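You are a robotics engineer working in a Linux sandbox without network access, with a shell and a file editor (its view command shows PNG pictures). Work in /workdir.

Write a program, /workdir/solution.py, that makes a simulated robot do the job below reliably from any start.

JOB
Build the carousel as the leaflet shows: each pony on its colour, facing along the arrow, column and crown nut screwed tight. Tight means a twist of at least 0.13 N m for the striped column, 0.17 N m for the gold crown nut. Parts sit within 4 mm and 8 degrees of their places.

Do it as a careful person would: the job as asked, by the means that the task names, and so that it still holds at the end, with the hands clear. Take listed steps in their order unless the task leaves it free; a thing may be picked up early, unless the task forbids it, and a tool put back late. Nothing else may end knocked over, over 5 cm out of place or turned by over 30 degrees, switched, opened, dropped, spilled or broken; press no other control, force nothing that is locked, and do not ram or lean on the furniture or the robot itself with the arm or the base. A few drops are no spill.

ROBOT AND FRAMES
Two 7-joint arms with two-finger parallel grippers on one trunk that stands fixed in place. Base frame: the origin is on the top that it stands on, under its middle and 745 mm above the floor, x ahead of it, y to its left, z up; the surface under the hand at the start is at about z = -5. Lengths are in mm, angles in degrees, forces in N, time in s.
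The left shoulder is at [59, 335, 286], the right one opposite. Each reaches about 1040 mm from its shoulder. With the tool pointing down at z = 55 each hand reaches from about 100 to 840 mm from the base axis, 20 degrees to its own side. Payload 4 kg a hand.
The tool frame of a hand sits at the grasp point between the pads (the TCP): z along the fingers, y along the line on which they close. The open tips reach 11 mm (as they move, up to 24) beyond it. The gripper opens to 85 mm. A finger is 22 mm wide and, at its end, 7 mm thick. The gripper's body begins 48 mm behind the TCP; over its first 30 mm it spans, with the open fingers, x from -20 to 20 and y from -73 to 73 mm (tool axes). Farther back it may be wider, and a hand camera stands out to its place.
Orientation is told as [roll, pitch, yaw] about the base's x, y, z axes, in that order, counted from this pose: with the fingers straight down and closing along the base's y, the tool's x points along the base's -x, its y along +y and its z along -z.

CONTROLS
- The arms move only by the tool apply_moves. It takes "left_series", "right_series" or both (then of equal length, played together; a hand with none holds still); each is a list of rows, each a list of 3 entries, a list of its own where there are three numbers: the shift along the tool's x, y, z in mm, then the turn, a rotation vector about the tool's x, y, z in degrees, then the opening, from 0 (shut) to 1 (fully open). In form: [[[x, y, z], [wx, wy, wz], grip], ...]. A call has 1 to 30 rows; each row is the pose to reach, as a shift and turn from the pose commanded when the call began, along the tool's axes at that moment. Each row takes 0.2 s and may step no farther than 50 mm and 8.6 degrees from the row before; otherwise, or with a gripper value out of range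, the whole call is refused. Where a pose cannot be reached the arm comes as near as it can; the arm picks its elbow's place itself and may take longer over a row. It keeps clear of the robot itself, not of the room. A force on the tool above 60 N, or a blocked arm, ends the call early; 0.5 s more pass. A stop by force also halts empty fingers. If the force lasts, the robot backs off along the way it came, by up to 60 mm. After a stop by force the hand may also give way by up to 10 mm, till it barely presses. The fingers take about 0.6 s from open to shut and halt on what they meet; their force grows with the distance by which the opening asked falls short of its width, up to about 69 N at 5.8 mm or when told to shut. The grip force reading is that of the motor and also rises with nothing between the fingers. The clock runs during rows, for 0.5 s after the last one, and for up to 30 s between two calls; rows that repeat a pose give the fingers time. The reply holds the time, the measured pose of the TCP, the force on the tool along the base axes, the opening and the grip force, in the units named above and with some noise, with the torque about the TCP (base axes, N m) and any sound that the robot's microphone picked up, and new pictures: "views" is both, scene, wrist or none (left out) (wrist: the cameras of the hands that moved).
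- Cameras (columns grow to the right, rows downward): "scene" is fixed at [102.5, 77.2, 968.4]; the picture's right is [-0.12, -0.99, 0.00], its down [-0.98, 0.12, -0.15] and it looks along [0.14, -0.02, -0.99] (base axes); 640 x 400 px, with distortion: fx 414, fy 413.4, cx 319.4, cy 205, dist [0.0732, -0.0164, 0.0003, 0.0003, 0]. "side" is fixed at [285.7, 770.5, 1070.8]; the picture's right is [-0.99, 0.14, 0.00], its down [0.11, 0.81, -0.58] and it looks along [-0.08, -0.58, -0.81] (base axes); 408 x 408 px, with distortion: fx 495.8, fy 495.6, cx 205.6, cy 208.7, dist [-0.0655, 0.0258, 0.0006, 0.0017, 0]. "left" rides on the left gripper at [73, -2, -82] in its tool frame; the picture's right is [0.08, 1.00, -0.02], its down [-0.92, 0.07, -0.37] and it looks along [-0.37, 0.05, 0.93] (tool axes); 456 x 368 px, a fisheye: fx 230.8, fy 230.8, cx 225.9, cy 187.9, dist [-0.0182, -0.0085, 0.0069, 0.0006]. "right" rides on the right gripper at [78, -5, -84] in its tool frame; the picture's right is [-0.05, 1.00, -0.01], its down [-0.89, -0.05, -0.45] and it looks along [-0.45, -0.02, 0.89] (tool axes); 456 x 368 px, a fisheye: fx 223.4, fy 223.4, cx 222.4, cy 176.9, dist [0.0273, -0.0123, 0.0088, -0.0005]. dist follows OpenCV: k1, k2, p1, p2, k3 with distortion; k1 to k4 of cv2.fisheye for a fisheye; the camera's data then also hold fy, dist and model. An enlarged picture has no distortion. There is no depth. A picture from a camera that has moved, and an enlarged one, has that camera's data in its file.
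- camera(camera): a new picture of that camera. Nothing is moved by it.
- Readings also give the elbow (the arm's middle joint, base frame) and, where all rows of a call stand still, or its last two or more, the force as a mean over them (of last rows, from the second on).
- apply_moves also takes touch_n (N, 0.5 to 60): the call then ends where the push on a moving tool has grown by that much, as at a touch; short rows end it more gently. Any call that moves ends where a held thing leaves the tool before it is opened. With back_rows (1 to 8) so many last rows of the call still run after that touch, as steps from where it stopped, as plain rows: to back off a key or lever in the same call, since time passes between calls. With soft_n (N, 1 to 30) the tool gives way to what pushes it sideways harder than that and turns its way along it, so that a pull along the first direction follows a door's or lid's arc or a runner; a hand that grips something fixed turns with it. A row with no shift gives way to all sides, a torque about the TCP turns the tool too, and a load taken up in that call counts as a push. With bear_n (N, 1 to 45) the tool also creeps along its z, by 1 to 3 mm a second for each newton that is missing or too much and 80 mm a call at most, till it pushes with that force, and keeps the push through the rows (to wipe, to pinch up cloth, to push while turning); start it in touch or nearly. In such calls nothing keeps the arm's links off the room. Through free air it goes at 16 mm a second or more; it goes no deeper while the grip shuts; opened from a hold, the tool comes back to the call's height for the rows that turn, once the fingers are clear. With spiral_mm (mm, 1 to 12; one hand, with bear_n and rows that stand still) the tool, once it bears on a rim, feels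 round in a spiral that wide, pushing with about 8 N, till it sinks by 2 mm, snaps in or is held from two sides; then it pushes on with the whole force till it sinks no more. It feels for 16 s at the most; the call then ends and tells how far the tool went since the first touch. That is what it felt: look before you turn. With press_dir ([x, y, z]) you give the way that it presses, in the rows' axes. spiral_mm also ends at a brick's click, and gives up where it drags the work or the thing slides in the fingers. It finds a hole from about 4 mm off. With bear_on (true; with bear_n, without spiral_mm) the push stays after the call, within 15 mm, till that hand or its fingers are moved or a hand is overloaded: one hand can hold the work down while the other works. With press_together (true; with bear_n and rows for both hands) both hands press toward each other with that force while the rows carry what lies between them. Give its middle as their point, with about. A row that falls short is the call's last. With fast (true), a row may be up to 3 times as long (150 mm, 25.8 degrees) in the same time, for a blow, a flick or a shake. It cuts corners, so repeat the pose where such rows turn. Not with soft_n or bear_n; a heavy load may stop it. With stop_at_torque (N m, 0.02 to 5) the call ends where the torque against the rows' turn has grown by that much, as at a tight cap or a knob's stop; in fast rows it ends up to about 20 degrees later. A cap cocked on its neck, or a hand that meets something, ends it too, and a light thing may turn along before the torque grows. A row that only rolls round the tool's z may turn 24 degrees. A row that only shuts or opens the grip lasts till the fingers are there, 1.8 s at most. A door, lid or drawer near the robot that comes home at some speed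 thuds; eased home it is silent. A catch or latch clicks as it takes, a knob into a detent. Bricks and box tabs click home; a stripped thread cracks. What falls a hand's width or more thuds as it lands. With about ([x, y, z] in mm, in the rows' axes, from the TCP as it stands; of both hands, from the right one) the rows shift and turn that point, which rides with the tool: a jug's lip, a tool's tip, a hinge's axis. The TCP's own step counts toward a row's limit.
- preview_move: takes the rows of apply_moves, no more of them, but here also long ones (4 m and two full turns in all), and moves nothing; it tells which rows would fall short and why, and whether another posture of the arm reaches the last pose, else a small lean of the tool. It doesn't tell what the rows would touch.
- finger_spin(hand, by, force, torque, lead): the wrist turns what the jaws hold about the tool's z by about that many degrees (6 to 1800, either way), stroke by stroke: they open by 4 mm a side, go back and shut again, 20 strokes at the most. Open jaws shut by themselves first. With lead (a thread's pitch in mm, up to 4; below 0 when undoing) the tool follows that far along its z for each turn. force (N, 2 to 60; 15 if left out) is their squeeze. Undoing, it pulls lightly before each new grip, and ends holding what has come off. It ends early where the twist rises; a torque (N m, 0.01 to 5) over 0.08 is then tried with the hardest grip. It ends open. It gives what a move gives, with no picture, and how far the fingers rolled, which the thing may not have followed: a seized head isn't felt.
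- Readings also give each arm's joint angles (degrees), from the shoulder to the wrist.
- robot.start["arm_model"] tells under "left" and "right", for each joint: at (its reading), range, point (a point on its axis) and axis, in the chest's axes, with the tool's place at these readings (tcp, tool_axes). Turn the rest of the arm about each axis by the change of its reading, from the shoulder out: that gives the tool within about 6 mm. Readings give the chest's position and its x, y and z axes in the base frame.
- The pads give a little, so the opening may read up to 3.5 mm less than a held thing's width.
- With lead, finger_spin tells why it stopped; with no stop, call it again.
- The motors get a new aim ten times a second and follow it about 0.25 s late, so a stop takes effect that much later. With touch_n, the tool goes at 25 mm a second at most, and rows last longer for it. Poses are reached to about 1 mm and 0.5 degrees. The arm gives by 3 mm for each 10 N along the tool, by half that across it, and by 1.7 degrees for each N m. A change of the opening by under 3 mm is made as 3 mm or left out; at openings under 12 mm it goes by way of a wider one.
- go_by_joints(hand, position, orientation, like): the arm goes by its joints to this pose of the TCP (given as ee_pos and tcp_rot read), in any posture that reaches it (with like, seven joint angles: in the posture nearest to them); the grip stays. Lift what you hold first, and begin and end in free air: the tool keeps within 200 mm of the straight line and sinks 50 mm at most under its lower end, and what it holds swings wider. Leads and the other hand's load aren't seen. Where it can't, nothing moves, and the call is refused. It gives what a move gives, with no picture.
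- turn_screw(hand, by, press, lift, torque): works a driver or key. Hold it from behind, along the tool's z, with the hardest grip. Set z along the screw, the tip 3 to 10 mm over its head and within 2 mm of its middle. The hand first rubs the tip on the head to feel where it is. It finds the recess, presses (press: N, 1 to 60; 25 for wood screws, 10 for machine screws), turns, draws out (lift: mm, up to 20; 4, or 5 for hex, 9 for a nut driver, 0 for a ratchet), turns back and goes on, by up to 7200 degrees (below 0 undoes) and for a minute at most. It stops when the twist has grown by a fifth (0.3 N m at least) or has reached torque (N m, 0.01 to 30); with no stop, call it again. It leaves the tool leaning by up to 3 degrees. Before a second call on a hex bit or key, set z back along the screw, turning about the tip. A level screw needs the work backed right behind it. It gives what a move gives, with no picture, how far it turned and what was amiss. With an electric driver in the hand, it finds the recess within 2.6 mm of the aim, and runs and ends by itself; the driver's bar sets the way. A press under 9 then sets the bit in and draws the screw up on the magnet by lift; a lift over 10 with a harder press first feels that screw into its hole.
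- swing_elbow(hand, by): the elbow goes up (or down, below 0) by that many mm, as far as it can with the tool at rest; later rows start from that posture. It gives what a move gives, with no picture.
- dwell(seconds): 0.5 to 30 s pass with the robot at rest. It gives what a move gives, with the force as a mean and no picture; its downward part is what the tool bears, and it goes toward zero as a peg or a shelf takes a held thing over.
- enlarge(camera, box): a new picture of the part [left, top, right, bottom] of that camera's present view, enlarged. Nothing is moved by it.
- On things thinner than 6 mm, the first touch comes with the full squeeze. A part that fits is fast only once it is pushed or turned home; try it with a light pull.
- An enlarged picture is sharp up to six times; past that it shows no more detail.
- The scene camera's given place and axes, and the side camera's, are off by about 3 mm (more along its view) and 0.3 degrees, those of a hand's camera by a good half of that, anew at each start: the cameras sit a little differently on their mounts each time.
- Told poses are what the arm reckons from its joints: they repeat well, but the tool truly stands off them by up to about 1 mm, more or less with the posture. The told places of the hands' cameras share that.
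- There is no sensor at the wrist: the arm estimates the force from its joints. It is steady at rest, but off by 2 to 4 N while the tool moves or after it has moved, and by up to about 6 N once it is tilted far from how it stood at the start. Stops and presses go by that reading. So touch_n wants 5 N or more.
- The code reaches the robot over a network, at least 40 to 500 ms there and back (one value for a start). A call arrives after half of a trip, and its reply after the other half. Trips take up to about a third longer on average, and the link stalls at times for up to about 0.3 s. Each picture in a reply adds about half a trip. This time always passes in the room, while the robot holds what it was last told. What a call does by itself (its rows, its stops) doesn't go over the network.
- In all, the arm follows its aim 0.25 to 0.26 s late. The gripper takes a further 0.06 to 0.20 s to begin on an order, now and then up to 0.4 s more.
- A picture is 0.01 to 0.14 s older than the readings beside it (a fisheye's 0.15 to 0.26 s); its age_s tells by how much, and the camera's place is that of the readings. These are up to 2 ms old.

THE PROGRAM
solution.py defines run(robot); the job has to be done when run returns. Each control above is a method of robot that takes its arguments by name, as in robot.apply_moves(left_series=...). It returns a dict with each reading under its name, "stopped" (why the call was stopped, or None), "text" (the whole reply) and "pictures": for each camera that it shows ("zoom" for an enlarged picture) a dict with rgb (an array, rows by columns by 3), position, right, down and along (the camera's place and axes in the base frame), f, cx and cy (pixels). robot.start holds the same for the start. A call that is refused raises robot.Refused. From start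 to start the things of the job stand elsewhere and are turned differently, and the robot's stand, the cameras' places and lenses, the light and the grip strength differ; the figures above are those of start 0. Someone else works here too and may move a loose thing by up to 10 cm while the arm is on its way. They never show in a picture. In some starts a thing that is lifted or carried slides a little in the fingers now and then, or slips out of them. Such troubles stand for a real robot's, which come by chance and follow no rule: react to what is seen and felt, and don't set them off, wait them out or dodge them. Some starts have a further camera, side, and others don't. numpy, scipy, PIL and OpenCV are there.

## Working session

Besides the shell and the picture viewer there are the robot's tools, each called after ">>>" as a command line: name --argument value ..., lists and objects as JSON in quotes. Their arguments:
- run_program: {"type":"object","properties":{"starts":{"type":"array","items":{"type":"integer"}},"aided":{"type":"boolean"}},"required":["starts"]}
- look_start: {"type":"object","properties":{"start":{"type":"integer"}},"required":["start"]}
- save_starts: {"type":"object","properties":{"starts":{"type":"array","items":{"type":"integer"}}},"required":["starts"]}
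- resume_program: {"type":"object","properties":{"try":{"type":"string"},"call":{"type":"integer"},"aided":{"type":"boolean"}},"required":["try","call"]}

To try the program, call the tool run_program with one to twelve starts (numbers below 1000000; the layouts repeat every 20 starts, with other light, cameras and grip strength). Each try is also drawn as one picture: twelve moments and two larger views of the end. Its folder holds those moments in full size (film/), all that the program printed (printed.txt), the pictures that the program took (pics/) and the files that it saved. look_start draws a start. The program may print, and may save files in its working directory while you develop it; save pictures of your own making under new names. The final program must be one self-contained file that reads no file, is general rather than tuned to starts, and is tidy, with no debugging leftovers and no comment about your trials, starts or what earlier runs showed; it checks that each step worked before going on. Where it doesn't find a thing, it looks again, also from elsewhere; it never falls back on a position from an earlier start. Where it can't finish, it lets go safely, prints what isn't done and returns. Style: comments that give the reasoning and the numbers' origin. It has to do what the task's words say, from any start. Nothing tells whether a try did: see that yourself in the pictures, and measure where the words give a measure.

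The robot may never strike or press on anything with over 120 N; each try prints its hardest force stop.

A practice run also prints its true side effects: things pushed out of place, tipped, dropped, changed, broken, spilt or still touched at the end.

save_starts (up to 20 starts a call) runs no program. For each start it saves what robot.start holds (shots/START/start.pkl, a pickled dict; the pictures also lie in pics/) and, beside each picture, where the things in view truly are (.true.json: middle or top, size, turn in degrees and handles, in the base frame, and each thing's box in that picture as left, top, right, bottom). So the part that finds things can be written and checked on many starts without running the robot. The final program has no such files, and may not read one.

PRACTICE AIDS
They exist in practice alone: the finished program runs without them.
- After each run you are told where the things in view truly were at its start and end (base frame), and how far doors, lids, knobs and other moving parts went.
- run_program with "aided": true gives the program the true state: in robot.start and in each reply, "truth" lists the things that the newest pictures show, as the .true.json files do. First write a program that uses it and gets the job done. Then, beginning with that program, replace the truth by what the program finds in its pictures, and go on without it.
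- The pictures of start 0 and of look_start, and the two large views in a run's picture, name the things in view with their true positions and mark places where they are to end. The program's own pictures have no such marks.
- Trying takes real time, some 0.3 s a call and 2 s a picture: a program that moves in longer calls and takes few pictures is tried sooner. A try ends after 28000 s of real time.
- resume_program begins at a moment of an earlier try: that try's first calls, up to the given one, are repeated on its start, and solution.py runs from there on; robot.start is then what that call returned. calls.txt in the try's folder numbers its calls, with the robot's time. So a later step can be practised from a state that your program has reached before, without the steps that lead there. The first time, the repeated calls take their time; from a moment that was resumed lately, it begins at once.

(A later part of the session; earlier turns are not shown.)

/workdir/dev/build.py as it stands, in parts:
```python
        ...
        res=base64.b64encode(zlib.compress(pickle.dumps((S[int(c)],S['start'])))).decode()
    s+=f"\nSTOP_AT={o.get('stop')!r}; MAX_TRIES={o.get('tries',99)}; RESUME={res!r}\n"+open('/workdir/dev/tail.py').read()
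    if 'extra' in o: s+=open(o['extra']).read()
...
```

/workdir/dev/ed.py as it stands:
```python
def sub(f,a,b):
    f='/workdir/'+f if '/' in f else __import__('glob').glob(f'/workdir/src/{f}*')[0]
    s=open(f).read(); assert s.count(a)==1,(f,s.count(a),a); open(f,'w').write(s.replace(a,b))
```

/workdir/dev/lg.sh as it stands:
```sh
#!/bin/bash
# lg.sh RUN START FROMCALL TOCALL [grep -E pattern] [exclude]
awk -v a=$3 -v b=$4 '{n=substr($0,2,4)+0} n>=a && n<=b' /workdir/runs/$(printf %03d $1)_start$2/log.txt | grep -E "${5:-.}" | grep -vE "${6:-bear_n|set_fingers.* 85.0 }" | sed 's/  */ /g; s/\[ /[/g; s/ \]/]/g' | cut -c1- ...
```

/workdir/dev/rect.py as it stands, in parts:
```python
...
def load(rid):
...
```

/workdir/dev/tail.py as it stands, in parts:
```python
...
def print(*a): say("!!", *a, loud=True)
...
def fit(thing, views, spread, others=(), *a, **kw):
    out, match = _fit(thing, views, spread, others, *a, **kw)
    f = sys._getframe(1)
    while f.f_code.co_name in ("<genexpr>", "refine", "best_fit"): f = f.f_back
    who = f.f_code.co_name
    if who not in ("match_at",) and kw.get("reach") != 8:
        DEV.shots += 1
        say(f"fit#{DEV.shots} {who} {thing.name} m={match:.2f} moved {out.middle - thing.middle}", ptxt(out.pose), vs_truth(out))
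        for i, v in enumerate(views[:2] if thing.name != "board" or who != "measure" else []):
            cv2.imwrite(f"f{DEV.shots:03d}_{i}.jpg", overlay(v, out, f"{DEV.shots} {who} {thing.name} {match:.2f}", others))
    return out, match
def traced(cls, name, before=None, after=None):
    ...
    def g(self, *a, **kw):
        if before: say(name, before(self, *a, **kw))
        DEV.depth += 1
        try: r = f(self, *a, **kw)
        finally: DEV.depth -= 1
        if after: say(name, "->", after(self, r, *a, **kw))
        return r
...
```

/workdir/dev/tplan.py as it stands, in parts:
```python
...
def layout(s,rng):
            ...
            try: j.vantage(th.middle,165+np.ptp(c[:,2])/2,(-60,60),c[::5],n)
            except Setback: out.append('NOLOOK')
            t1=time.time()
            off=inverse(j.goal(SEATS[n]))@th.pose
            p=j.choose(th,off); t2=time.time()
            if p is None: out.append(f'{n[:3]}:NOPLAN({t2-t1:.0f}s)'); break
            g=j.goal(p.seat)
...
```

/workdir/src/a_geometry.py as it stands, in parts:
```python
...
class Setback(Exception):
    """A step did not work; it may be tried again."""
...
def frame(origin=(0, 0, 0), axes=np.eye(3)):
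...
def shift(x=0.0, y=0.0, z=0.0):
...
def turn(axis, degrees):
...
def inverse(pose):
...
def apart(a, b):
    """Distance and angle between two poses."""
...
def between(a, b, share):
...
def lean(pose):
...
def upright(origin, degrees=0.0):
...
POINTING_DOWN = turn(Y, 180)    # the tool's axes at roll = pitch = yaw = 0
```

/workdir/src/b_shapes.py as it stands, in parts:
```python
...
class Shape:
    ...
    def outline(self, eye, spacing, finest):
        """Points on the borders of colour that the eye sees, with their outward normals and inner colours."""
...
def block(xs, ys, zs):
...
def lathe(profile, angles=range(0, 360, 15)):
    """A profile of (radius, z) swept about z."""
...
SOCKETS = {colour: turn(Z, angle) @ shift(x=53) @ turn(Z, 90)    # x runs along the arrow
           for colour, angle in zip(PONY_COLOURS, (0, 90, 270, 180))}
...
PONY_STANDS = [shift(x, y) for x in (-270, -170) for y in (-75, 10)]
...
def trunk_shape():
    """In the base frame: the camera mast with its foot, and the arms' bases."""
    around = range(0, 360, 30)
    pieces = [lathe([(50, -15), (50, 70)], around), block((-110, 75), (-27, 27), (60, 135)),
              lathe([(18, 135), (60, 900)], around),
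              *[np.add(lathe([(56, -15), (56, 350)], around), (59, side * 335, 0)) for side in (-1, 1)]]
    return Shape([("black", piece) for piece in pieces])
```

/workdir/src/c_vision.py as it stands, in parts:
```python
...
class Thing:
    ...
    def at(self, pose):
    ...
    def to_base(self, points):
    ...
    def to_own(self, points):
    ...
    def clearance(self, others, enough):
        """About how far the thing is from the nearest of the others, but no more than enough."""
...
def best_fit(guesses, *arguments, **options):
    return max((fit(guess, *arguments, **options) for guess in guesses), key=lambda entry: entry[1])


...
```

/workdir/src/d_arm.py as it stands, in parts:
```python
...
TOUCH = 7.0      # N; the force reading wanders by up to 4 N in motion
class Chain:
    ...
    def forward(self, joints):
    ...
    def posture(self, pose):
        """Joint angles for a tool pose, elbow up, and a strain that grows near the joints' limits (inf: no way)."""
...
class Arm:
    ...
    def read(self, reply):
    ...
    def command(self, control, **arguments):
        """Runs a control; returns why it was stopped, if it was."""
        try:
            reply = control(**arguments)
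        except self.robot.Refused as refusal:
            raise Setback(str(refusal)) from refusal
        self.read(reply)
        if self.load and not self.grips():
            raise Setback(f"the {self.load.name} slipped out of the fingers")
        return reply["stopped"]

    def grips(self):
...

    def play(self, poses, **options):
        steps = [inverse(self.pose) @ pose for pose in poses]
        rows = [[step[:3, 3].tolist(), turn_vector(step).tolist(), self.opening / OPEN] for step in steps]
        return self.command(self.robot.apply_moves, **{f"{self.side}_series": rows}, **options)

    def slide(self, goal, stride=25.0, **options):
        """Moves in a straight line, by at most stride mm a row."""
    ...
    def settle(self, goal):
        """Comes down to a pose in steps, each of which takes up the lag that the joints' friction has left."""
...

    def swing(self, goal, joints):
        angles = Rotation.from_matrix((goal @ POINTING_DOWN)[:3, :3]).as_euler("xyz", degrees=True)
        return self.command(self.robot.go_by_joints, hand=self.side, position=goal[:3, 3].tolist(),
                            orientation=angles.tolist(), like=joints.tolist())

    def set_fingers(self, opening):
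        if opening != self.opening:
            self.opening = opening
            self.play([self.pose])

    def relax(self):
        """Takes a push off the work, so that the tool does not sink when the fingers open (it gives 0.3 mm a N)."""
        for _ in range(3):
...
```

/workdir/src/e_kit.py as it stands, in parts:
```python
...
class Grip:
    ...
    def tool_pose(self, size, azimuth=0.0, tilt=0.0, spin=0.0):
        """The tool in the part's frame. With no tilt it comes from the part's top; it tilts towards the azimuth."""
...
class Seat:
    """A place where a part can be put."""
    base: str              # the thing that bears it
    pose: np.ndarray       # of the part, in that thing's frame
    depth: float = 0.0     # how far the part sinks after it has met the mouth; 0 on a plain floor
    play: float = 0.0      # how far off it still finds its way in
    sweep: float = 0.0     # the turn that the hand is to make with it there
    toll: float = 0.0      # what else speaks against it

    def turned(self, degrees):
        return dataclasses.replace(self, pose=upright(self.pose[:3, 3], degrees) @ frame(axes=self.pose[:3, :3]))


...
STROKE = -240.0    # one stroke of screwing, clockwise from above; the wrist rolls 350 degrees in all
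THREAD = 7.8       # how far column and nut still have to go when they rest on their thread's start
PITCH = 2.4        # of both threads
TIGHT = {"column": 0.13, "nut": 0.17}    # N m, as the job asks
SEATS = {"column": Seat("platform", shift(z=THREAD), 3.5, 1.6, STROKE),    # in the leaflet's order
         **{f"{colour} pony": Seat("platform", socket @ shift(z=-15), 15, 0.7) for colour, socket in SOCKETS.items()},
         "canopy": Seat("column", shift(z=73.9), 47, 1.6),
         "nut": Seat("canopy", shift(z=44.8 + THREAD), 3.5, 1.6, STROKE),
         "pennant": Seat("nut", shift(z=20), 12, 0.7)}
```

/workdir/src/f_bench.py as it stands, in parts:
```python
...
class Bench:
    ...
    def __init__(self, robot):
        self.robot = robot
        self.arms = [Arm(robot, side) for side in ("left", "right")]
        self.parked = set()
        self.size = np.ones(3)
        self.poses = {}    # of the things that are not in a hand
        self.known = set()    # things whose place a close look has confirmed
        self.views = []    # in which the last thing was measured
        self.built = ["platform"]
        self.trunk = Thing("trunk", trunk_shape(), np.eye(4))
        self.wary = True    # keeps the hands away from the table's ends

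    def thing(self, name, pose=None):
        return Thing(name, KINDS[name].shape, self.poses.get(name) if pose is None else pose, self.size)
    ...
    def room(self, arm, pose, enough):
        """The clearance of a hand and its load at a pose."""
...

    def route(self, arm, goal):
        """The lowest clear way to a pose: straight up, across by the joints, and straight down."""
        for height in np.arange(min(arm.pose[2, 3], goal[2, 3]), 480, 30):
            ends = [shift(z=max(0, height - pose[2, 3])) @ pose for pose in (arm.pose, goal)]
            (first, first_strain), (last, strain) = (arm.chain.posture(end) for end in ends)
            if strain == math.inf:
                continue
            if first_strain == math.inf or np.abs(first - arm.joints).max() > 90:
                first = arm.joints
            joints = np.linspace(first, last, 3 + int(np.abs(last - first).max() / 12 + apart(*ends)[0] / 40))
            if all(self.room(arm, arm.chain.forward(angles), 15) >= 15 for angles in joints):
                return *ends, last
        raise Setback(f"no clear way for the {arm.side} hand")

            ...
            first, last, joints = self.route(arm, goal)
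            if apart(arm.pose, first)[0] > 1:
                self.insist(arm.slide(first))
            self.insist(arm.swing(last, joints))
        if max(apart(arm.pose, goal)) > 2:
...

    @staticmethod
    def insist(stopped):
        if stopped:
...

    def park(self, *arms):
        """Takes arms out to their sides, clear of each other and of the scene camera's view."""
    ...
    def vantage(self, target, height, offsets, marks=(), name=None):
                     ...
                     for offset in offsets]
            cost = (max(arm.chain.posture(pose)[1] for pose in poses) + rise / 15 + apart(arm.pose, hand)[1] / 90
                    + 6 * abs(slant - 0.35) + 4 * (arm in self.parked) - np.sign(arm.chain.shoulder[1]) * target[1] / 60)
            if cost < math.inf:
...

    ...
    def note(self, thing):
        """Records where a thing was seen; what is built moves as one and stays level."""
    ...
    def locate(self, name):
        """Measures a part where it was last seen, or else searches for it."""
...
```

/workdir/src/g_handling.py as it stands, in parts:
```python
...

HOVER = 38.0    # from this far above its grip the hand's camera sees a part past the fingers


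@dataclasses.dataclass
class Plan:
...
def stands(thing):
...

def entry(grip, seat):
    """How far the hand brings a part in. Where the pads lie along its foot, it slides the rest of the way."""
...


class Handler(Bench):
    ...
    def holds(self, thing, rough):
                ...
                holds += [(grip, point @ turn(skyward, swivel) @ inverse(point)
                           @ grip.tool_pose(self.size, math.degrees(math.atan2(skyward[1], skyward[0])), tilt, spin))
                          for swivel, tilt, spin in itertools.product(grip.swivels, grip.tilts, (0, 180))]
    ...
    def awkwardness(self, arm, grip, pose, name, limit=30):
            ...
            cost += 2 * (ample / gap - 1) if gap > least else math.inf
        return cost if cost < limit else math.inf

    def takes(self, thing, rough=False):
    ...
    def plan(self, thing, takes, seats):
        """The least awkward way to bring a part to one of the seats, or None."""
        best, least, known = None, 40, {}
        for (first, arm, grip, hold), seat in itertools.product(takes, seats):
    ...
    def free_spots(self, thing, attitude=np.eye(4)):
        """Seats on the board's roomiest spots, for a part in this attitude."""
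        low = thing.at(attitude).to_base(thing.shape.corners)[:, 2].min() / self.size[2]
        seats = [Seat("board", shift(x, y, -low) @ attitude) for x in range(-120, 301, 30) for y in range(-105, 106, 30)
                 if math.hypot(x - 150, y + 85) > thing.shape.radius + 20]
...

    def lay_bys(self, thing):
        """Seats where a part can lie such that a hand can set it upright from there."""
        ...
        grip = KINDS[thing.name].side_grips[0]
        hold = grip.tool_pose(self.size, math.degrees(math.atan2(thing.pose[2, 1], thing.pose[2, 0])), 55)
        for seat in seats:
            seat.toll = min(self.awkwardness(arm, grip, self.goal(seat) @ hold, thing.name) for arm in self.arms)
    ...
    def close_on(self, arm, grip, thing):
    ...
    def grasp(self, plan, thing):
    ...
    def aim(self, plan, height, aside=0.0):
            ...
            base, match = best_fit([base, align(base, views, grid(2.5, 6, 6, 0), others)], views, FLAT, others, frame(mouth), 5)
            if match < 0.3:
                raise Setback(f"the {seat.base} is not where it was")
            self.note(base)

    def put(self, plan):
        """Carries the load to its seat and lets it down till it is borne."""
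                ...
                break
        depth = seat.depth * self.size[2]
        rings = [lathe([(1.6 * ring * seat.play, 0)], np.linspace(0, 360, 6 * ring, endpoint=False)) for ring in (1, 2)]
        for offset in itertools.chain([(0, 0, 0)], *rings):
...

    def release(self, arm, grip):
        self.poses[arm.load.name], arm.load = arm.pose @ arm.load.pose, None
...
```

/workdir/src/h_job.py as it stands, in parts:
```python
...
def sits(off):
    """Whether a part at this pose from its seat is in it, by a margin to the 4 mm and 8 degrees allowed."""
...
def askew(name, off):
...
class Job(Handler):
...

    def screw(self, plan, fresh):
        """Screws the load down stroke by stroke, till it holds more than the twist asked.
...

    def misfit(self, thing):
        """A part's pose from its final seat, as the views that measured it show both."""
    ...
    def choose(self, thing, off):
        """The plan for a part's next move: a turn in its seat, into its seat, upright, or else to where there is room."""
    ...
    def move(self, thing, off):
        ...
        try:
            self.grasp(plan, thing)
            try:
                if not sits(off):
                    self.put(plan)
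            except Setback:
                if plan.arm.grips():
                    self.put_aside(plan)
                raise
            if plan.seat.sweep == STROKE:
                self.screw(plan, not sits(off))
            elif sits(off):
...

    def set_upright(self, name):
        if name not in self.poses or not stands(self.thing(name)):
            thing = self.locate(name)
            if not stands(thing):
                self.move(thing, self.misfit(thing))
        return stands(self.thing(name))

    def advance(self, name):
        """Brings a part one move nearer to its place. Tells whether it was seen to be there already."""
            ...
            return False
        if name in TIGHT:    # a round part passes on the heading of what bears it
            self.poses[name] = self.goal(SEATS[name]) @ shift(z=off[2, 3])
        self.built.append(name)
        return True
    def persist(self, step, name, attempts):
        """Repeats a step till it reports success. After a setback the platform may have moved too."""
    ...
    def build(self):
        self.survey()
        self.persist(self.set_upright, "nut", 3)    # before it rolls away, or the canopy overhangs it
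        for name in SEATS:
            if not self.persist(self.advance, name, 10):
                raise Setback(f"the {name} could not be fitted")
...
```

```bash
cd /workdir && dev/lg.sh 13 3 346 353 "stopped|EXTRA"; dev/lg.sh 13 3 368 720 "left \[.*-[1-6][0-9]\.|aim|!!|plan|misfit|sight|set_fingers.*23|advance|EXTRA|SOUND" | sed "s/{'touch_n': 7.0} left//; s/yaw [0-9.-]* lean 1[0-9.]* F.*w / w/" | cut -c1-150 | awk '!/slide/ || (n++%4==0)' | head -60; grep -h "stopped:" runs/013_start*/log.txt | cut -c15- | sed 's/^ *//; s/row [0-9]* (\w* hand)//' | cut -c1-80 | sort | uniq -c
```

```text
[347 635.0] stopped: stopped in row 8 (right hand): the force on the tool changed by as much as was asked; the commanded pose now l
[352 639.4] stopped: stopped in row 3 (right hand): the force on the tool changed by as much as was asked; the commanded pose now l
[372 656.5] slide  [-0.8 -0.5 -59.5] [267.4 9.4 201.9]  w29.1
[392 673.7] slide  [-0.4 0.6 -59.1] [270.9 14.9 201.5]  w29.1
[412 690.7] slide  [0.1 0.3 -59.5] [262.7 10.8 201.9]  w29.1
[432 707.6] slide  [0.1 0.1 -59.2] [270.4 6.6 201.6]  w29.1
[438 712.5] plan -> right h37 tool [272.5 8.8 206.4] yaw 138.4 lean 179.7 to board tool [343.9 -182.3 52.8] yaw 139.0 lean 179.8 cpu 49
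[448 733.3] fit#91 aim canopy m=0.90 moved [0.1 0. -0.] [343. -183.2 14.9] yaw 24.3 lean 0.3 | err [0. -0.1 -0.1] yaw -60 tilt 0 age 0
[448 733.3] fit#92 aim canopy m=0.90 moved [1.6 -1.3 -4.] [343. -183.2 14.9] yaw 24.3 lean 0.3 | err [0. -0.1 -0.1] yaw -60 tilt 0 age 0
[451 735.6] fit#93 aim canopy m=0.91 moved [-0.1 0.4 -0.1] [342.9 -182. 15.4] yaw 33.6 lean 0.2 | err [0. -0.1 0.4] yaw -59 tilt 0 age 0
[451 735.6] fit#94 aim canopy m=0.90 moved [1.6 -0.6 -4.1] [342.9 -182. 15.5] yaw 33.6 lean 0.2 | err [-0. -0. 0.5] yaw -59 tilt 0 age 0
[457 743.0] !! the canopy does not go in
[466 757.8] advance canopy
[474 771.7] misfit -> canopy [199.2 62.7 -98.1] yaw 120.2 lean 0.4
[474 771.7] plan -> right h37 tool [343.2 -182.6 52.4] yaw 63.9 lean 179.6 to column tool [267.7 12. 150.5] yaw 63.6 lean 180.0 cpu 58
[478 780.2] fit#101 sight canopy m=0.91 moved [0.2 0.8 0.3] [343.1 -181.9 -2.7] yaw 34.0 lean 0.2 | err [0.2 0. 0.3] yaw -60 tilt 0 age 0
[478 780.2] fit#102 sight canopy m=0.91 moved [0.2 0.8 0.3] [343.1 -181.9 -2.7] yaw 34.0 lean 0.2 | err [0.2 0. 0.3] yaw -60 tilt 0 age 0
[482 785.6] set_fingers -> right 23.4 reads 30.4
[487 791.7] fit#103 aim column m=0.81 moved [-1.4 0.5 0.] [266.3 12.5 19.4] yaw -86.2 lean 0.0 | err [-0.7 0.5 -1.] yaw -126 tilt 0 age 0
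[487 791.7] fit#104 aim column m=0.81 moved [1.1 0.5 0.] [266.3 12.5 19.4] yaw -86.2 lean 0.0 | err [-0.7 0.5 -1.] yaw -126 tilt 0 age 0
[490 797.7] fit#105 aim canopy m=0.89 moved [-0.5 -0.8 0.4] [266. 11.8 161.2] yaw 33.5 lean 0.1 | err [-0. -0.3 0.2] yaw -59 tilt 0 age 0
[490 797.7] fit#106 aim canopy m=0.89 moved [0.4 1. 0.4] [266. 11.8 161.2] yaw 33.5 lean 0.1 | err [-0.1 -0.3 0.2] yaw -59 tilt 0 age 0
[504 811.6] slide  [0.1 -0.2 -59.1] [268.1 15.2 201.7]  w30.4
[524 828.5] slide  [-0.2 -0.5 -59.1] [268.4 11.1 201.7]  w30.4
[544 845.6] slide  [-0.2 -0.4 -59.] [267.1 18.3 201.6]  w30.4
[564 862.5] slide  [-0.1 -0.3 -59.7] [262.6 10.5 202.3]  w30.4
[584 879.4] slide  [-0.3 -1. -59.2] [271.7 11.2 201.8]  w30.4
[585 880.3] plan -> right h37 tool [271. 10.6 206.8] yaw 63.9 lean 179.8 to board tool [343. -184.6 52.7] yaw 64.2 lean 179.9 cpu 59
[595 897.6] fit#107 aim canopy m=0.89 moved [-0.2 -0.8 0.6] [341.4 -187.4 15.8] yaw 31.8 lean 4.3 | err [0.2 0.1 0.7] yaw -60 tilt 4 age 0
[595 897.6] fit#108 aim canopy m=0.89 moved [-0.2 -0.8 0.6] [341.4 -187.4 15.8] yaw 31.8 lean 4.3 | err [0.2 0.1 0.7] yaw -60 tilt 4 age 0
[598 899.6] fit#109 aim canopy m=0.90 moved [0.2 0.1 0.7] [342.9 -185.3 15.] yaw 34.1 lean 0.2 | err [-0.1 -0.2 -0.] yaw -60 tilt 0 age 0
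[598 899.6] fit#110 aim canopy m=0.90 moved [1. 1.9 0.9] [342.9 -185.3 15.] yaw 34.1 lean 0.2 | err [-0.1 -0.2 -0.] yaw -60 tilt 0 age 0
[604 907.1] !! the canopy does not go in
[611 921.7] advance canopy
[617 928.4] misfit -> canopy [200.7 63.1 -98.3] yaw 119.7 lean 0.2
[617 928.4] plan -> right h37 tool [343.1 -184.1 52.5] yaw 138.4 lean 179.8 to column tool [267.2 12.3 150.9] yaw 138.7 lean 180.0 cpu 63
[621 938.9] fit#115 sight canopy m=0.90 moved [-0.4 -0.8 0.2] [342.7 -184.8 -2.8] yaw 33.5 lean 0.2 | err [-0.2 0.2 0.2] yaw -60 tilt 0 age 0
[621 938.9] fit#116 sight canopy m=0.90 moved [-0.4 -0.8 0.2] [342.7 -184.8 -2.8] yaw 33.5 lean 0.2 | err [-0.2 0.2 0.2] yaw -60 tilt 0 age 0
[625 944.5] set_fingers -> right 23.4 reads 30.4
[627 946.8] EXTRA stopped (right hand) the held thing left the tool; the commanded pose is now the measured one
[629 949.2] !! the canopy slipped out of the fingers
[637 963.1] advance canopy
[644 971.5] misfit -> canopy [202.7 62.4 -98.7] yaw 117.8 lean 0.3
[644 971.5] plan -> right h37 tool [343.2 -185.9 52.1] yaw 136.5 lean 179.7 to column tool [267.6 12.1 150.8] yaw 138.7 lean 180.0 cpu 66
[648 979.1] fit#121 sight canopy m=0.91 moved [-0.3 0.6 0.6] [342.7 -185.4 -2.8] yaw 31.6 lean 0.2 | err [-0.2 -0.4 0.2] yaw -59 tilt 0 age 0
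[648 979.1] fit#122 sight canopy m=0.91 moved [-0.3 0.6 0.6] [342.7 -185.4 -2.8] yaw 31.6 lean 0.2 | err [-0.2 -0.4 0.2] yaw -59 tilt 0 age 0
[652 984.6] set_fingers -> right 23.4 reads 30.4
[656 989.7] fit#123 aim column m=0.50 moved [-0.4 -0.6 0.] [267.1 11.4 19.7] yaw -86.3 lean 0.0 | err [0.1 -0.6 -0.8] yaw -126 tilt 0 age 0
[656 989.7] fit#124 aim column m=0.50 moved [2.1 -0.6 0.] [267.1 11.4 19.7] yaw -86.3 lean 0.0 | err [0.1 -0.6 -0.8] yaw -126 tilt 0 age 0
[659 995.6] fit#125 aim canopy m=0.88 moved [-0.1 -0.4 -0.6] [266. 11. 161.1] yaw 33.6 lean 0.2 | err [0.1 0. 0.1] yaw -59 tilt 0 age 0
[659 995.6] fit#126 aim canopy m=0.88 moved [-0.1 -0.4 -2.5] [266. 11. 161.1] yaw 33.6 lean 0.2 | err [0.1 0. 0.1] yaw -59 tilt 0 age 0
      1 stopped: stopped (right hand): the held thing left the tool; the commanded pose 
     84 stopped: stopped in : the force on the tool changed by as much as was asked; the
```

```bash
cd /workdir && cat > dev/ins.py <<'E'
import sys,re,glob
# per put: part, seat, sequence of remaining depth per peck
for run in sys.argv[1:]:
  for d in sorted(glob.glob(f'/workdir/runs/{int(run):03d}_start*'),key=lambda d:int(d.split('start')[-1])):
    out=[]; cur=None; name='nut'
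    for l in open(d+'/log.txt').read().splitlines():
        t=l[14:].strip()
        if t.startswith('advance'): name=t.split()[1][:4]
        if t.startswith('set_upright'): name='nut'
        m=re.match(r'plan -> (\w)\w+ h(\S+) .* to (\w+)',t)
        if m: seat=m[3]
        if t=='put': cur=[]; out.append((name+('' if seat!='board' else '_'),cur))
        if t in('screw','withdraw'): cur=None
        m=re.match(r"slide .* left \[\s*(\S+)\s+(\S+)\s+(\S+?)\s*\]",t)
        if m and cur is not None and float(m[3])<-2: cur.append(f'{-float(m[3])-8:.1f}')
    print(d.split('/')[-1],'; '.join(n+' '+(' '.join(c) if len(c)<7 else f'{c[0]}..x{len(c)}..{c[-1]}') for n,c in out))
E
python3 dev/ins.py 11 12 13
```

```text
Traceback (most recent call last):
  File "/workdir/dev/ins.py", line 12, in <module>
    if t=='put': cur=[]; out.append((name+('' if seat!='board' else '_'),cur))
                                                 ^^^^
NameError: name 'seat' is not defined. Did you mean: 'set'?
```

```bash
cd /workdir && sed -i "s/out=\[\]; cur=None; name='nut'/out=[]; cur=None; name='nut'; seat=''/" dev/ins.py && python3 dev/ins.py 12 13
```

```text
012_start0 colu -0.9
012_start1 colu -0.3; colu 13.0; colu 11.9; colu 9.5
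012_start2 
013_start0 colu 0.5; teal -1.9; purp -2.2; pink ; pink -1.8; yell -1.0; cano 2.7; nut -0.7; penn -4.5
013_start1 nut_ -1.8; nut_ -0.7; colu -1.1
013_start2 nut_ ; colu -0.3; teal -2.4; purp -2.3; pink -2.1; yell -2.4; cano 1.4; nut -1.6; penn ; penn_ ; penn -4.6
013_start3 nut_ 0.2; nut_ ; nut_ 0.0; colu -2.0; teal -2.2; purp -2.6; pink -2.3; yell -2.3; cano 39.1..x19..51.1; cano_ -0.2; cano 39.4..x19..51.2; cano_ -0.2; cano ; cano 2.1
013_start4 colu -0.2; teal -2.4; purp -2.0; pink -2.1; yell -2.2; cano 2.2; nut_ ; nut_ 
013_start5 nut_ -1.3; nut_ -2.8; colu 0.3; teal -2.5; purp -2.0; pink -1.9; yell -1.3; cano 49.9 50.4 50.2 1.4
```

```bash
cd /workdir && grep -h "!!" runs/013_start[0235]/log.txt | cut -c1-100 | head -20; c=$(grep "advance pink" runs/013_start0/log.txt | head -1 | cut -c2-5); dev/lg.sh 13 0 $((c+8)) $((c+24)) . "set_fingers.* 85.0 |calibrate|stopped: stopped in|measure board|spot ->|swing" | cut -c1-150; echo; dev/lg.sh 13 2 30 50 "slide|aim|plan|set_f" | cut -c1-150;  echo; grep -A14 "aim column" runs/013_start5/log.txt | tail -16 | grep -E "aim|slide" | sed 's/  */ /g' | cut -c1-150 | head -8
```

```text
[ 217  394.1] !! the pink pony slipped out of the fingers
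[ 444  819.2] !! it found no way there; nothing moved
[  83  154.0] !! it found no way there; nothing moved
[ 457  743.0] !! the canopy does not go in
[ 604  907.1] !! the canopy does not go in
[ 629  949.2] !! the canopy slipped out of the fingers
[  54   98.5] !! no hand gets at the nut
[ 421  714.1] !! the fingers missed the nut
[ 447  757.0] !! the fingers missed the nut
[ 473  798.4] !! the fingers missed the nut
[ 499  839.5] !! the fingers missed the nut
[210 383.4] fit#51 sight pink pony m=0.79 moved [0.3 -0. 0.] [207.9 231. 0.4] yaw -79.3 lean 7.3 | err [0.1 0.3 -0.9] yaw 1 tilt 7 age 0
[210 383.4] fit#52 sight pink pony m=0.79 moved [0.3 -0. 0.] [207.9 231. 0.4] yaw -79.3 lean 7.3 | err [0.1 0.3 -0.9] yaw 1 tilt 7 age 0
[211 385.1] slide {'touch_n': 7.0} left [0.3 -0.4 -0.2] [215.2 215.5 134.8] yaw -167.7 lean 163.7 F [0.9 0.8 -0.9] T 0.26 w 15.1
[212 387.1] slide {'touch_n': 7.0} left [-0.2 0.1 0.] [215.2 218.2 108.7] yaw -167.2 lean 163.3 F [0.8 -0.4 -0.2] T 0.22 w 15.1
[214 389.5] set_fingers -> left 0.0 reads 4.9
[214 389.5] put 
[215 391.3] withdraw 
[215 391.3] release 
[216 392.5] set_fingers -> left 15.0 reads 14.8
[216 392.5] set_fingers -> left 15.0 reads 14.8
[217 394.1] !! the pink pony slipped out of the fingers
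[217 394.1] measure platform
[224 406.0] fit#53 measure platform m=0.73 moved [-0. -0. 0.] [291.2 74.2 21.8] yaw -79.8 lean 0.6 | err [0.2 1.3 0.7] yaw 0 tilt 0 age 0
[224 406.0] measure -> True size [0.998 0.998 0.994]
[224 406.0] advance pink pony
[224 406.0] measure pink pony

[32 70.5] slide {'touch_n': 7.0} left [0.2 0.4 -0.1] [161.6 -129.7 45.1] yaw -90.1 lean 155.5 F [-0.2 2. 0.5] T -0.10 w 39.6
[33 72.0] slide {'touch_n': 7.0} left [-0.3 -0.3 0.3] [162.1 -129. 26.7] yaw -90.6 lean 155.4 F [-0.6 1.8 0.6] T -0.01 w 39.6
[35 74.3] set_fingers -> left 18.5 reads 25.5
[41 95.2] fit#12 aim nut m=0.45 moved [0. -0.7 -0.3] [339.9 -283.6 17.4] yaw 67.3 lean 4.9 | err [-1.2 -1. 0.4] yaw -85 tilt 0 age 0
[41 95.2] fit#13 aim nut m=0.45 moved [-0.2 -0.3 -0.2] [344.8 -288.3 7.9] yaw 70.3 lean 2.8 | err [4.3 -3.7 -9.2] yaw -82 tilt 0 age 0
[44 98.0] fit#14 aim nut m=0.44 moved [-0.4 -0.4 -0.1] [340.4 -283.1 18.3] yaw 66.7 lean 6.5 | err [4.3 -3.5 -8.8] yaw -85 tilt 2 age 0
[44 98.0] fit#15 aim nut m=0.45 moved [-0.2 0. -0.1] [340.5 -284.5 15.5] yaw 69.5 lean 0.5 | err [5.5 -3.4 -11.5] yaw -82 tilt 2 age 0
[45 99.5] slide {'touch_n': 7.0} left [-0.3 0.4 0.4] [318.6 -272.4 37.] yaw -36.6 lean 115.0 F [2.3 0. 1.8] T -0.16 w 25.5
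[46 100.5] slide {'touch_n': 7.0} left [0.4 -0.5 -0.3] [317.9 -271.5 36.2] yaw -36.6 lean 115.0 F [2.8 -0.2 0.9] T -0.14 w 25.5
[47 101.4] slide {'touch_n': 7.0} left [-0.7 0. -0.1] [319. -272. 34.5] yaw -35.5 lean 114.6 F [2.9 -0.3 0.7] T -0.13 w 25.5
[48 104.5] slide {'touch_n': 7.0} left [0.7 0.2 -0.5] [317.6 -272.2 23.9] yaw -36.6 lean 114.9 F [4. 0.3 0.] T -0.54 w 25.5
[49 105.6] set_fingers -> left 39.0 reads 39.6
[49 105.6] set_fingers -> left 39.0 reads 39.6

[ 361 621.7] fit#93 aim column m=0.64 moved [ 0.1 -0.9 -0. ] [298.6 -66.9 22.4] yaw -88.2 lean 0.0 | err [0.6 0.1 0.1] yaw -100 tilt 0 age 0
[ 361 621.7] fit#94 aim column m=0.64 moved [ 0.1 1.6 -0. ] [298.6 -66.9 22.4] yaw -88.3 lean 0.0 | err [0.6 0.1 0.1] yaw -100 tilt 0 age 0
[ 364 628.0] fit#95 aim canopy m=0.89 moved [-0.2 -0.2 -0.2] [298.2 -67.1 164.6] yaw 91.5 lean 0.3 | err [ 0.3 0. -0.4] yaw -60 tilt 0 age 0
[ 364 628.0] fit#96 aim canopy m=0.89 moved [-1.2 1.5 1.8] [298.3 -67.1 164.6] yaw 91.5 lean 0.3 | err [ 0.3 0. -0.4] yaw -60 tilt 0 age 0
[ 365 629.6] slide {'touch_n': 7.0} left [ 0. -0.4 0.4] [298.4 -66.1 208.2] yaw 121.5 lean 179.9 F [ 0.3 -1. 1.1] T -0.03 w 30.4
[ 366 630.6] slide {'touch_n': 7.0} left [ 0.1 -0.5 -0.8] [298.3 -66. 207.9] yaw 122.0 lean 179.4 F [-0.3 -0.9 0.9] T -0.04 w 30.4
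[ 367 631.5] slide {'touch_n': 7.0} left [-1. 0.6 0.6] [299.4 -67.1 205. ] yaw 121.5 lean 179.5 F [ 1.1 0.1 -0.4] T 0.12 w 30.4
[ 368 632.9] slide {'touch_n': 7.0} left [ -0.8 0.4 -57.9] [299.2 -66.9 204.2] yaw 121.5 lean 179.6 F [1.5 0.4 0.1] T 0.10 w 30.4
```

```bash
cd /workdir && cp -r src tmp/src_013 && python3 - <<'E'
import sys; sys.path.insert(0,'dev')
from ed import sub
import re
def cut(f,a,b,new):
    import glob
    f=glob.glob(f'/workdir/src/{f}*')[0]; s=open(f).read(); i=s.index(a); j=s.index(b,i); open(f,'w').write(s[:i]+new+s[j:])
open('dev/ed.py','a').write('''
def cut(f,a,b,new):
    """replace from a up to (not including) b"""
    import glob
    f=glob.glob(f'/workdir/src/{f}*')[0]; s=open(f).read(); i=s.index(a); j=s.index(b,i); open(f,'w').write(s[:i]+new+s[j:])
''')
# shapes
sub('b','''the camera mast with its foot, and the arms' bases."""''','''the camera mast with its foot, and the arms' bases, with the berth that the robot keeps."""''')
sub('b','lathe([(50, -15), (50, 70)], around), block((-110, 75), (-27, 27), (60, 135))','lathe([(53, -15), (53, 70)], around), block((-110, 78), (-30, 30), (60, 135))')
sub('b','lathe([(56, -15), (56, 350)], around)','lathe([(63, -15), (63, 350)], around)')
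# vision
sub('c','''    return max((fit(guess, *arguments, **options) for guess in guesses), key=lambda entry: entry[1])''',
'''    """The fit from the first guess, which is the likeliest, unless another is clearly better."""
    fits = [fit(guess, *arguments, **options) for guess in guesses]
    return max(fits, key=lambda entry: entry[1] + 0.05 * (entry is fits[0]))''')
# arm
sub('d','''        return self.command(self.robot.apply_moves, **{f"{self.side}_series": rows}, **options)
''','''        reply = self.command(self.robot.apply_moves, **{f"{self.side}_series": rows}, **options)
        if not reply["stopped"] and "out of reach" in reply["text"] and max(apart(self.pose, poses[-1])) > 4:
            raise Setback(f"the {self.side} hand fell short")
        return reply["stopped"]
''')
sub('d','''        """Runs a control; returns why it was stopped, if it was."""
''','')
sub('d','''fingers")
        return reply["stopped"]''','''fingers")
        return reply''')
sub('d','''    def play(self, poses, **options):
''','''    def play(self, poses, **options):
        """Moves through the poses; returns why it was stopped, if it was."""
''')
cut('d','    def swing(','    def set_fingers','''    def swing(self, goal, joints):
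        """Goes by the joints; in halves where the tool strays more from the straight line than one call allows."""
        middle = (self.joints + joints) / 2
        halfway = self.chain.forward(middle)
        stray = halfway[:3, 3] - (self.pose[:3, 3] + goal[:3, 3]) / 2
        if np.abs(joints - middle).max() > 10 and (np.linalg.norm(stray) > 150 or stray[2] < -35):
            return self.swing(halfway, middle) or self.swing(goal, joints)
        angles = Rotation.from_matrix((goal @ POINTING_DOWN)[:3, :3]).as_euler("xyz", degrees=True)
        return self.command(self.robot.go_by_joints, hand=self.side, position=goal[:3, 3].tolist(),
                            orientation=angles.tolist(), like=joints.tolist())["stopped"]

''')
# kit
sub('e','''    play: float = 0.0      # how far off it still finds its way in
''','')
cut('e','SEATS = {','"pennant": Seat','''SEATS = {"column": Seat("platform", shift(z=THREAD), 3.5, STROKE),    # in the leaflet's order
         **{f"{colour} pony": Seat("platform", socket @ shift(z=-17), 17) for colour, socket in SOCKETS.items()},
         "canopy": Seat("column", shift(z=75.6), 47.3),
         "nut": Seat("canopy", shift(z=44.3 + THREAD), 3.5, STROKE),
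         ''')
sub('e','Seat("nut", shift(z=20), 12, 0.7)','Seat("nut", shift(z=16.8), 15.2)')
sub('e','THREAD = 7.8','THREAD = 7.4')
# bench
sub('f','''        self.wary = True    # keeps the hands away from the table's ends
''','''        self.wary = True    # keeps the hands away from the table's ends
        self.mishaps = []    # arms and tool poses with which something went wrong
''')
cut('f','    def route(','    @staticmethod','''    def distrust(self, arm, pose):
        """A cost that makes the next attempt differ from those that failed."""
        return 5 * min(3, sum(other is arm and np.linalg.norm((pose - bad)[:2, 3]) < 30 and apart(pose, bad)[1] < 20
                              for other, bad in self.mishaps))

    def route(self, arm, goal):
        """The lowest clear way to a pose: a rise, a swing by the joints to a pose above the goal, and its angles."""
        start = arm.pose[2, 3]
        heights = sorted([start, *np.arange(min(start, goal[2, 3]), 480, 30)])
        for berth, height in itertools.product((15, 5, 0.5), heights):
            rise, last = max(0, height - start), shift(z=max(0, height - goal[2, 3])) @ goal
            joints, strain = arm.chain.posture(last)
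            if strain < math.inf:
                change = joints - arm.joints
                shares = np.linspace(0, 1, 3 + int(np.abs(change).max() / 12 + apart(arm.pose, last)[0] / 40))
                if all(self.room(arm, shift(z=rise * (1 - share)) @ arm.chain.forward(arm.joints + share * change), berth)
                       >= berth for share in shares[berth < 1:]):
                    return rise, last, joints
        raise Setback(f"no clear way for the {arm.side} hand")

    def travel(self, arm, goal):
        self.park(*[other for other in self.arms if other is not arm])
        self.parked.discard(arm)
        try:
            self.transit(arm, goal)
        except Setback:
            self.mishaps.append((arm, goal))
            raise

    def transit(self, arm, goal):
        far, angle = apart(arm.pose, goal)
        if far > 160 or angle > 25 or any(self.room(arm, between(arm.pose, goal, share), 5) < 5
                                          for share in np.linspace(0.1, 0.9, 6) if far + angle > 12):
            for _ in range(4):    # the swing is only known exactly from where it starts
                rise, last, joints = self.route(arm, goal)
                if rise < 2:
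                    break
                self.insist(arm.slide(shift(z=rise) @ arm.pose))
            self.insist(arm.swing(last, joints))
        if max(apart(arm.pose, goal)) > 2:
            near = self.room(arm, goal, 40) < 40    # something may have been moved there meanwhile
            self.insist(arm.slide(goal, **({"touch_n": 1.5 * TOUCH} if near else {})))

''')
sub('f','''            cost = (max(arm.chain.posture(pose)[1] for pose in poses) + rise / 15 + apart(arm.pose, hand)[1] / 90
''','''            cost = (max(arm.chain.posture(pose)[1] + self.distrust(arm, pose) for pose in poses)
                    + rise / 15 + apart(arm.pose, hand)[1] / 90
''')
# handling
sub('g','''        return cost if cost < limit else math.inf
''','''        return cost + self.distrust(arm, poses[0]) if cost < limit else math.inf
''')
sub('g','best, least, known = None, 40, {}','best, least, known = None, 55, {}')
cut('g','        seats = [Seat("board", shift(x, y, -low)','    def lay_bys','''        seats = [Seat("board", shift(x, y, -low) @ attitude) for x in range(-120, 301, 30) for y in range(-90, 91, 30)
                 if math.hypot(x - 150, y + 85) > thing.shape.radius + 20]
        others = self.others(thing.name, "board")

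        def drawback(seat):    # a hand that points down gets no nearer to its shoulder than 250 mm
            goal = self.goal(seat)
            cramp = sum(max(0, 290 - np.linalg.norm(goal[:2, 3] - arm.chain.shoulder[:2])) for arm in self.arms)
            return cramp + apart(thing.pose, goal)[0] / 20 - thing.at(goal).clearance(others, 70)

        chosen = []
        for seat in sorted(seats, key=drawback):
            if (len(chosen) < 6 and all(apart(seat.pose, other.pose)[0] > 50 for other in chosen)
                    and thing.at(self.goal(seat)).clearance(others, 8) >= 8):
                chosen.append(seat)
        return [seat.turned(yaw) for seat in chosen for yaw in range(0, 360, 30)]

    def rests(self, thing):
        """Seats where a part can wait, standing if it can."""
        if thing.name.endswith("pony"):
            seats = [Seat("board", stand @ turn(Z, yaw), 13.5) for stand in PONY_STANDS for yaw in (0, 180)]
            return [seat for seat in seats if thing.at(self.goal(seat)).clearance(self.others(thing.name, "board"), 5) >= 5]
        if thing.name == "pennant":
            return [Seat("board", upright((-220, 90, 0), yaw), 13.5) for yaw in range(0, 360, 30)]
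        seats = self.free_spots(thing)
        if thing.name == "nut" and not stands(thing):    # it is squat, and rights itself from a lean of up to 40 degrees
            attitude = turn(np.cross(thing.pose[:3, 2], Z), lean(thing.pose) - 22) @ frame(axes=thing.pose[:3, :3])
            seats += [dataclasses.replace(seat, toll=4) for seat in self.free_spots(thing, attitude)]
        return seats

''')
sub('g','''            if match < 0.3:
                raise Setback(f"the {seat.base} is not where it was")
            self.note(base)
''','''            if match > 0.3:
                self.note(base)
            elif len(base.outline(views[0], 1, others)[0]) > 80:    # else too little of it shows, and touch must tell
                raise Setback(f"the {seat.base} is not where it was")
''')
cut('g','        depth = seat.depth * self.size[2]\n        rings','    def release','''        self.lower(plan)

    def lower(self, plan):
        """Pecks for the seat's mouth in rings round the aim, and afresh at a step inside it."""
        arm, seat, name = plan.arm, plan.seat, plan.arm.load.name
        home, level = self.goal(seat) @ inverse(arm.load.pose), seat.depth * self.size[2]
        way = entry(plan.grip, seat)
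        offsets = list(PECKS)
        while offsets:
            aim = frame(offsets.pop(0)) @ home
            if not (arm.settle(shift(z=level + 3) @ aim) or arm.slide(shift(z=-14) @ aim, 1, touch_n=TOUCH)):
                raise Setback(f"nothing bears the {name}")
            height = arm.pose[2, 3] - home[2, 3]
            if height < (seat.depth - way + min(way / 2, 4) if way else 10):
                return
            if height < level - 5:
                home, level, offsets = aim, height, list(PECKS)
            elif height > level + 8:
                break
            arm.slide(shift(z=5) @ arm.pose)
        raise Setback(f"the {name} does not go down")

    def put_aside(self, plan, origin):
        """Gets rid of the load without dropping it: at a rest, where it came from, or else on what is under it."""
        arm, board = plan.arm, self.thing("board")
        back = Seat("board", frame(board.to_own(origin[:3, 3]), board.pose[:3, :3].T @ origin[:3, :3]), toll=10)
        for _ in range(3):
            thing = arm.load.at(arm.pose @ arm.load.pose)
            rest = self.plan(thing, [(0, arm, plan.grip, inverse(arm.load.pose))], self.rests(thing) + [back])
            if rest and arm.grips():
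                try:
                    return self.put(rest)
                except Setback:
                    self.mishaps.append((arm, arm.pose))
        if arm.grips():
            arm.slide(shift(z=-arm.pose[2, 3]) @ arm.pose, 5, touch_n=TOUCH)

''')
sub('g','''past the fingers
''','''past the fingers
# Offsets at which a part is tried, a little closer together than twice the 0.6 mm of play in the narrowest fit.
PECKS = [(0, 0, 0)] + [point for ring in (1, 2, 3) for point in lathe([(1.1 * ring, 0)], np.arange(0, 360, 60 / ring))]
''')
# job
cut('h','    def screw(','    def misfit','''    def screw(self, plan, thread):
        """Screws the load down the rest of its thread, stroke by stroke, till it holds more than the twist asked.

        The platform stands loose and turns along at 0.08 N m, and at 0.02 more for each newton that presses it down.
        But the press uses up the pads' friction, so the part is tried with several presses.
        """
        arm, name = plan.arm, plan.arm.load.name
        top, free, turned, stalls = arm.pose[2, 3], [0, arm.twist], 0, 0

        def twist_after(degrees, press):
            nonlocal turned
            turned += degrees
            rows = math.ceil(degrees / 24)
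            self.insist(arm.play([arm.pose @ turn(Z, degrees * (k + 1) / rows) for k in range(rows)], bear_n=press))
            return arm.twist - np.median(free)

        def creep():
            return top - min(thread, PITCH * turned / 360) - arm.pose[2, 3]

        while turned < 360 * (thread / PITCH + 2):
            start = turned
            while turned == start or turned - start < -STROKE - 30 and creep() < 3:
                if PITCH * turned / 360 < thread - 2.7:    # the stop is still far
                    twist_after(43, 6)
                elif twist_after(8, 10) > 0.1:
                    for press in (10, 6, 14, 8, 20, 5):
                        held = np.mean([twist_after(1, press) for _ in range(4)])
                        stalls = stalls + 1 if held > 0.09 else 0
                        if held > TIGHT[name] + 0.07 or stalls == 15:    # a reading is off by 0.07, a mean by half that
                            return self.tight.add(name)
                        if not stalls:
                            break
                if not stalls:
                    free.append(arm.twist)
            self.release(arm, plan.grip)
            lifted = shift(z=creep()) @ arm.pose
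            self.insist(arm.play([lifted @ turn(Z, (start - turned) * k / 12) for k in range(13)]))
            self.close_on(arm, plan.grip, self.thing(name, arm.pose @ inverse(plan.hold)))
        raise Setback(f"the {name} does not come tight")

''')
sub('h','''                if plan.arm.grips():
                    self.put_aside(plan)
''','''                self.mishaps.append((plan.arm, plan.arm.pose))
                self.put_aside(plan, origin)
''')
sub('h','''            self.grasp(plan, thing)
''','''            self.grasp(plan, thing)
            origin = plan.arm.pose @ plan.arm.load.pose
''')
sub('h','self.screw(plan, not sits(off))','self.screw(plan, max(0, THREAD + off[2, 3] * sits(off)))')
sub('h','''        finally:
            self.withdraw''','''        except Setback:
            self.mishaps.append((plan.arm, thing.pose @ plan.hold))
            raise
        finally:
            self.withdraw''')
cut('h','    def set_upright','    def advance','''    def set_upright(self, name):
        """Stands a lying part up. Tells whether it was seen to stand already."""
        thing = self.locate(name)
        if not stands(thing):
            self.move(thing, self.misfit(thing))
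        return stands(thing)

''')
cut('h','        if name in TIGHT:    # a round','        self.built.append','''        # A part that looks alike in several turns passes on the heading of what bears it.
        self.poses[name] = self.goal(SEATS[name]) @ upright(off[:3, 3] * Z, askew(name, off))
''')
cut('h','        self.persist(self.set_upright, "nut", 3)','            if not self.persist(self.advance','''        nut_stands = False
        for name in SEATS:
            if name in ("column", "canopy") and not nut_stands:    # before it rolls away, or the canopy overhangs it
                nut_stands = self.persist(self.set_upright, "nut", 5)
''')
sub('dev/tail.py','("<genexpr>", "refine", "best_fit")','("<genexpr>", "<listcomp>", "refine", "best_fit")')
E
cat > dev/tnut.py <<'E'
__name__='x'
exec(open('/workdir/dev/tplan.py').read())
rng=np.random.default_rng(int(sys.argv[1]))
for s in eval(sys.argv[2]):
  out=[]
  for rep in range(int(sys.argv[3])):
    j=layout(s,rng); o=''; t0=time.time()
    if rep%2:
        th=j.thing('nut'); R=upright((0,0,0),rng.uniform(0,360))@turn(X,114); P=frame(th.middle-j.thing('nut',R).middle)@R
        P[2,3]+=th.to_base(th.shape.corners)[:,2].min()-th.at(P).to_base(th.shape.corners)[:,2].min(); j.poses['nut']=P; o='*'
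    for k in range(3):
        th=j.thing('nut')
        if stands(th): break
        p=j.choose(th,inverse(j.poses['platform'])@th.pose) if 'canopy' in j.poses else None
        if p is None: o+='NOPLAN'; break
        g=j.goal(p.seat); o+=f"{p.arm.side[0]}{180-lean(th.pose@p.hold):.0f}>{180-lean(g@p.hold):.0f}l{lean(g):.0f}@{p.seat.pose[0,3]:.0f},{p.seat.pose[1,3]:.0f};"; j.poses['nut']=g
    out.append(o+f'({time.time()-t0:.0f})')
  print(s,' '.join(out),flush=True)
E
(python3 dev/tnut.py 1 "[4,12,15,18,19]" 6 > tmp/o1 2>&1 & python3 dev/tnut.py 1 "[5,6,3,16,13]" 6 > tmp/o2 2>&1; wait; cat tmp/o1 tmp/o2)
```

```text
4 l33>58l22@-120,90;(1) *NOPLAN(2) r33>58l22@-60,90;(1) *NOPLAN(2) NOPLAN(2) *NOPLAN(2)
12 l42>45l0@-60,90;(3) *l34>58l22@-60,90;(1) r42>45l0@-120,90;(2) *NOPLAN(3) r42>45l0@-120,90;(4) *NOPLAN(3)
15 l1>1l89@120,0;l34>33l22@90,90;(9) *l34>58l22@-60,90;(1) r44>45l0@-120,90;(4) *l34>58l22@-120,90;(1) l44>23l22@90,-90;(3) *NOPLAN(3)
18 l24>43l22@300,90;(1) *NOPLAN(2) l16>16l89@0,90;l34>33l22@60,90;(8) *NOPLAN(2) l34>33l22@60,90;(2) *NOPLAN(3)
19 l32>33l22@60,90;(3) *NOPLAN(3) l7>58l22@-120,90;(2) *NOPLAN(3) l22>43l22@90,90;(2) *l49>43l22@90,90;(2)
5 r8>58l22@-30,90;(2) *l49>43l22@60,90;(2) r43>45l0@-120,90;(4) *l49>43l22@-60,90;(3) l43>45l0@-30,90;(3) *r49>43l22@60,90;(2)
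6 l10>10l90@120,90;l25>43l22@90,90;(6) *l34>58l22@-60,90;(1) l30>30l90@150,90;l35>33l22@150,90;(7) *NOPLAN(1) l30>30l90@120,30;l25>43l22@90,90;(7) *NOPLAN(1)
3 l0>68l22@90,-90;(1) *r34>58l22@-120,90;(1) l0>0l90@300,30;l35>33l22@300,30;(7) *NOPLAN(3) l0>68l22@90,-90;(0) *NOPLAN(2)
16 l35>33l22@300,90;(3) *NOPLAN(2) l25>43l22@60,90;(2) *l49>43l22@60,90;(2) l0>0l90@60,90;l35>33l22@60,90;(6) *r34>58l22@-90,-90;(1)
13 r25>43l22@300,-90;(2) *l49>43l22@300,-90;(1) r0>0l90@300,-90;r35>33l22@300,-90;(6) *l24>68l22@300,-90;(1) r10>58l22@90,90;(1) *NOPLAN(3)
```

```bash
cd /workdir && python3 - <<'E'
import sys; sys.path.insert(0,'dev')
from ed import *
sub('g','''        hold = grip.tool_pose(self.size, math.degrees(math.atan2(thing.pose[2, 1], thing.pose[2, 0])), 55)
''','''        hold = grip.tool_pose(self.size, upper_side(thing), lean(thing.pose) - 35)
''')
sub('g','''math.degrees(math.atan2(skyward[1], skyward[0]))''','upper_side(thing)')
sub('g','''def entry(''','''def upper_side(thing):
    """The azimuth, about its own axis, that a lying part turns up."""
    return math.degrees(math.atan2(thing.pose[2, 1], thing.pose[2, 0]))


def entry(''')
E
(python3 dev/tnut.py 1 "[4,12,15,18]" 8 > tmp/o1 2>&1 & python3 dev/tnut.py 1 "[19,6,3,13]" 8 > tmp/o2 2>&1; wait; cat tmp/o1 tmp/o2 | sed 's/@[-0-9,]*//g')
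```

```text
4 l33>58l22;(1) *l21>21l114;l34>58l22;(4) r33>58l22;(1) *l9>9l114;l34>58l22;(4) l22>22l113;l33>58l22;(3) *l21>21l114;r34>58l22;(4) l8>8l113;l33>58l22;(4) *l6>6l114;l34>58l22;(4)
12 r42>45l0;(1) *l9>9l114;r24>68l22;(4) r42>45l0;(3) *l6>6l114;r24>68l22;(5) l7>58l22;(0) *l6>6l114;r34>58l22;(4) l42>45l0;(3) *l9>9l114;r24>68l22;(5)
15 l44>23l22;(2) *l6>6l114;r34>58l22;(5) l9>58l22;(1) *l9>9l114;l34>58l22;(5) l1>68l22;(1) *l6>6l114;l34>58l22;(5) l9>58l22;(1) *l9>9l114;l34>58l22;(5)
18 l9>58l22;(1) *l9>9l114;l34>58l22;(5) l24>43l22;(1) *l21>21l114;r34>58l22;(5) l34>33l22;(2) *l49>43l22;(2) l9>58l22;(1) *l21>21l114;r24>68l22;(4)
19 l3>3l87;l32>33l22;(8) *l49>43l22;(2) r7>58l22;(1) *l34>58l22;(1) l42>23l22;(2) *r34>58l22;(1) l32>33l22;(2) *l34>58l22;(2)
6 l30>30l90;l35>33l22;(6) *l34>34l114;r34>58l22;(4) l30>30l90;l25>43l22;(5) *l34>34l114;l34>58l22;(3) l30>30l90;r35>33l22;(6) *l34>34l114;r24>68l22;(4) l25>43l22;(2) *l34>34l114;l34>58l22;(4)
3 l0>68l22;(0) *l6>6l114;l6>6l114;l34>58l22;(9) l35>33l22;(2) *l6>6l114;l49>43l22;(4) l0>0l90;l35>33l22;(5) *l34>58l22;(1) l0>68l22;(0) *r34>58l22;(1)
13 r25>43l22;(2) *l49>43l22;(1) r0>0l90;r35>33l22;(5) *l24>68l22;(1) r10>58l22;(1) *r6>6l114;l34>58l22;(4) r25>43l22;(2) *r6>6l114;r34>58l22;(4)
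```

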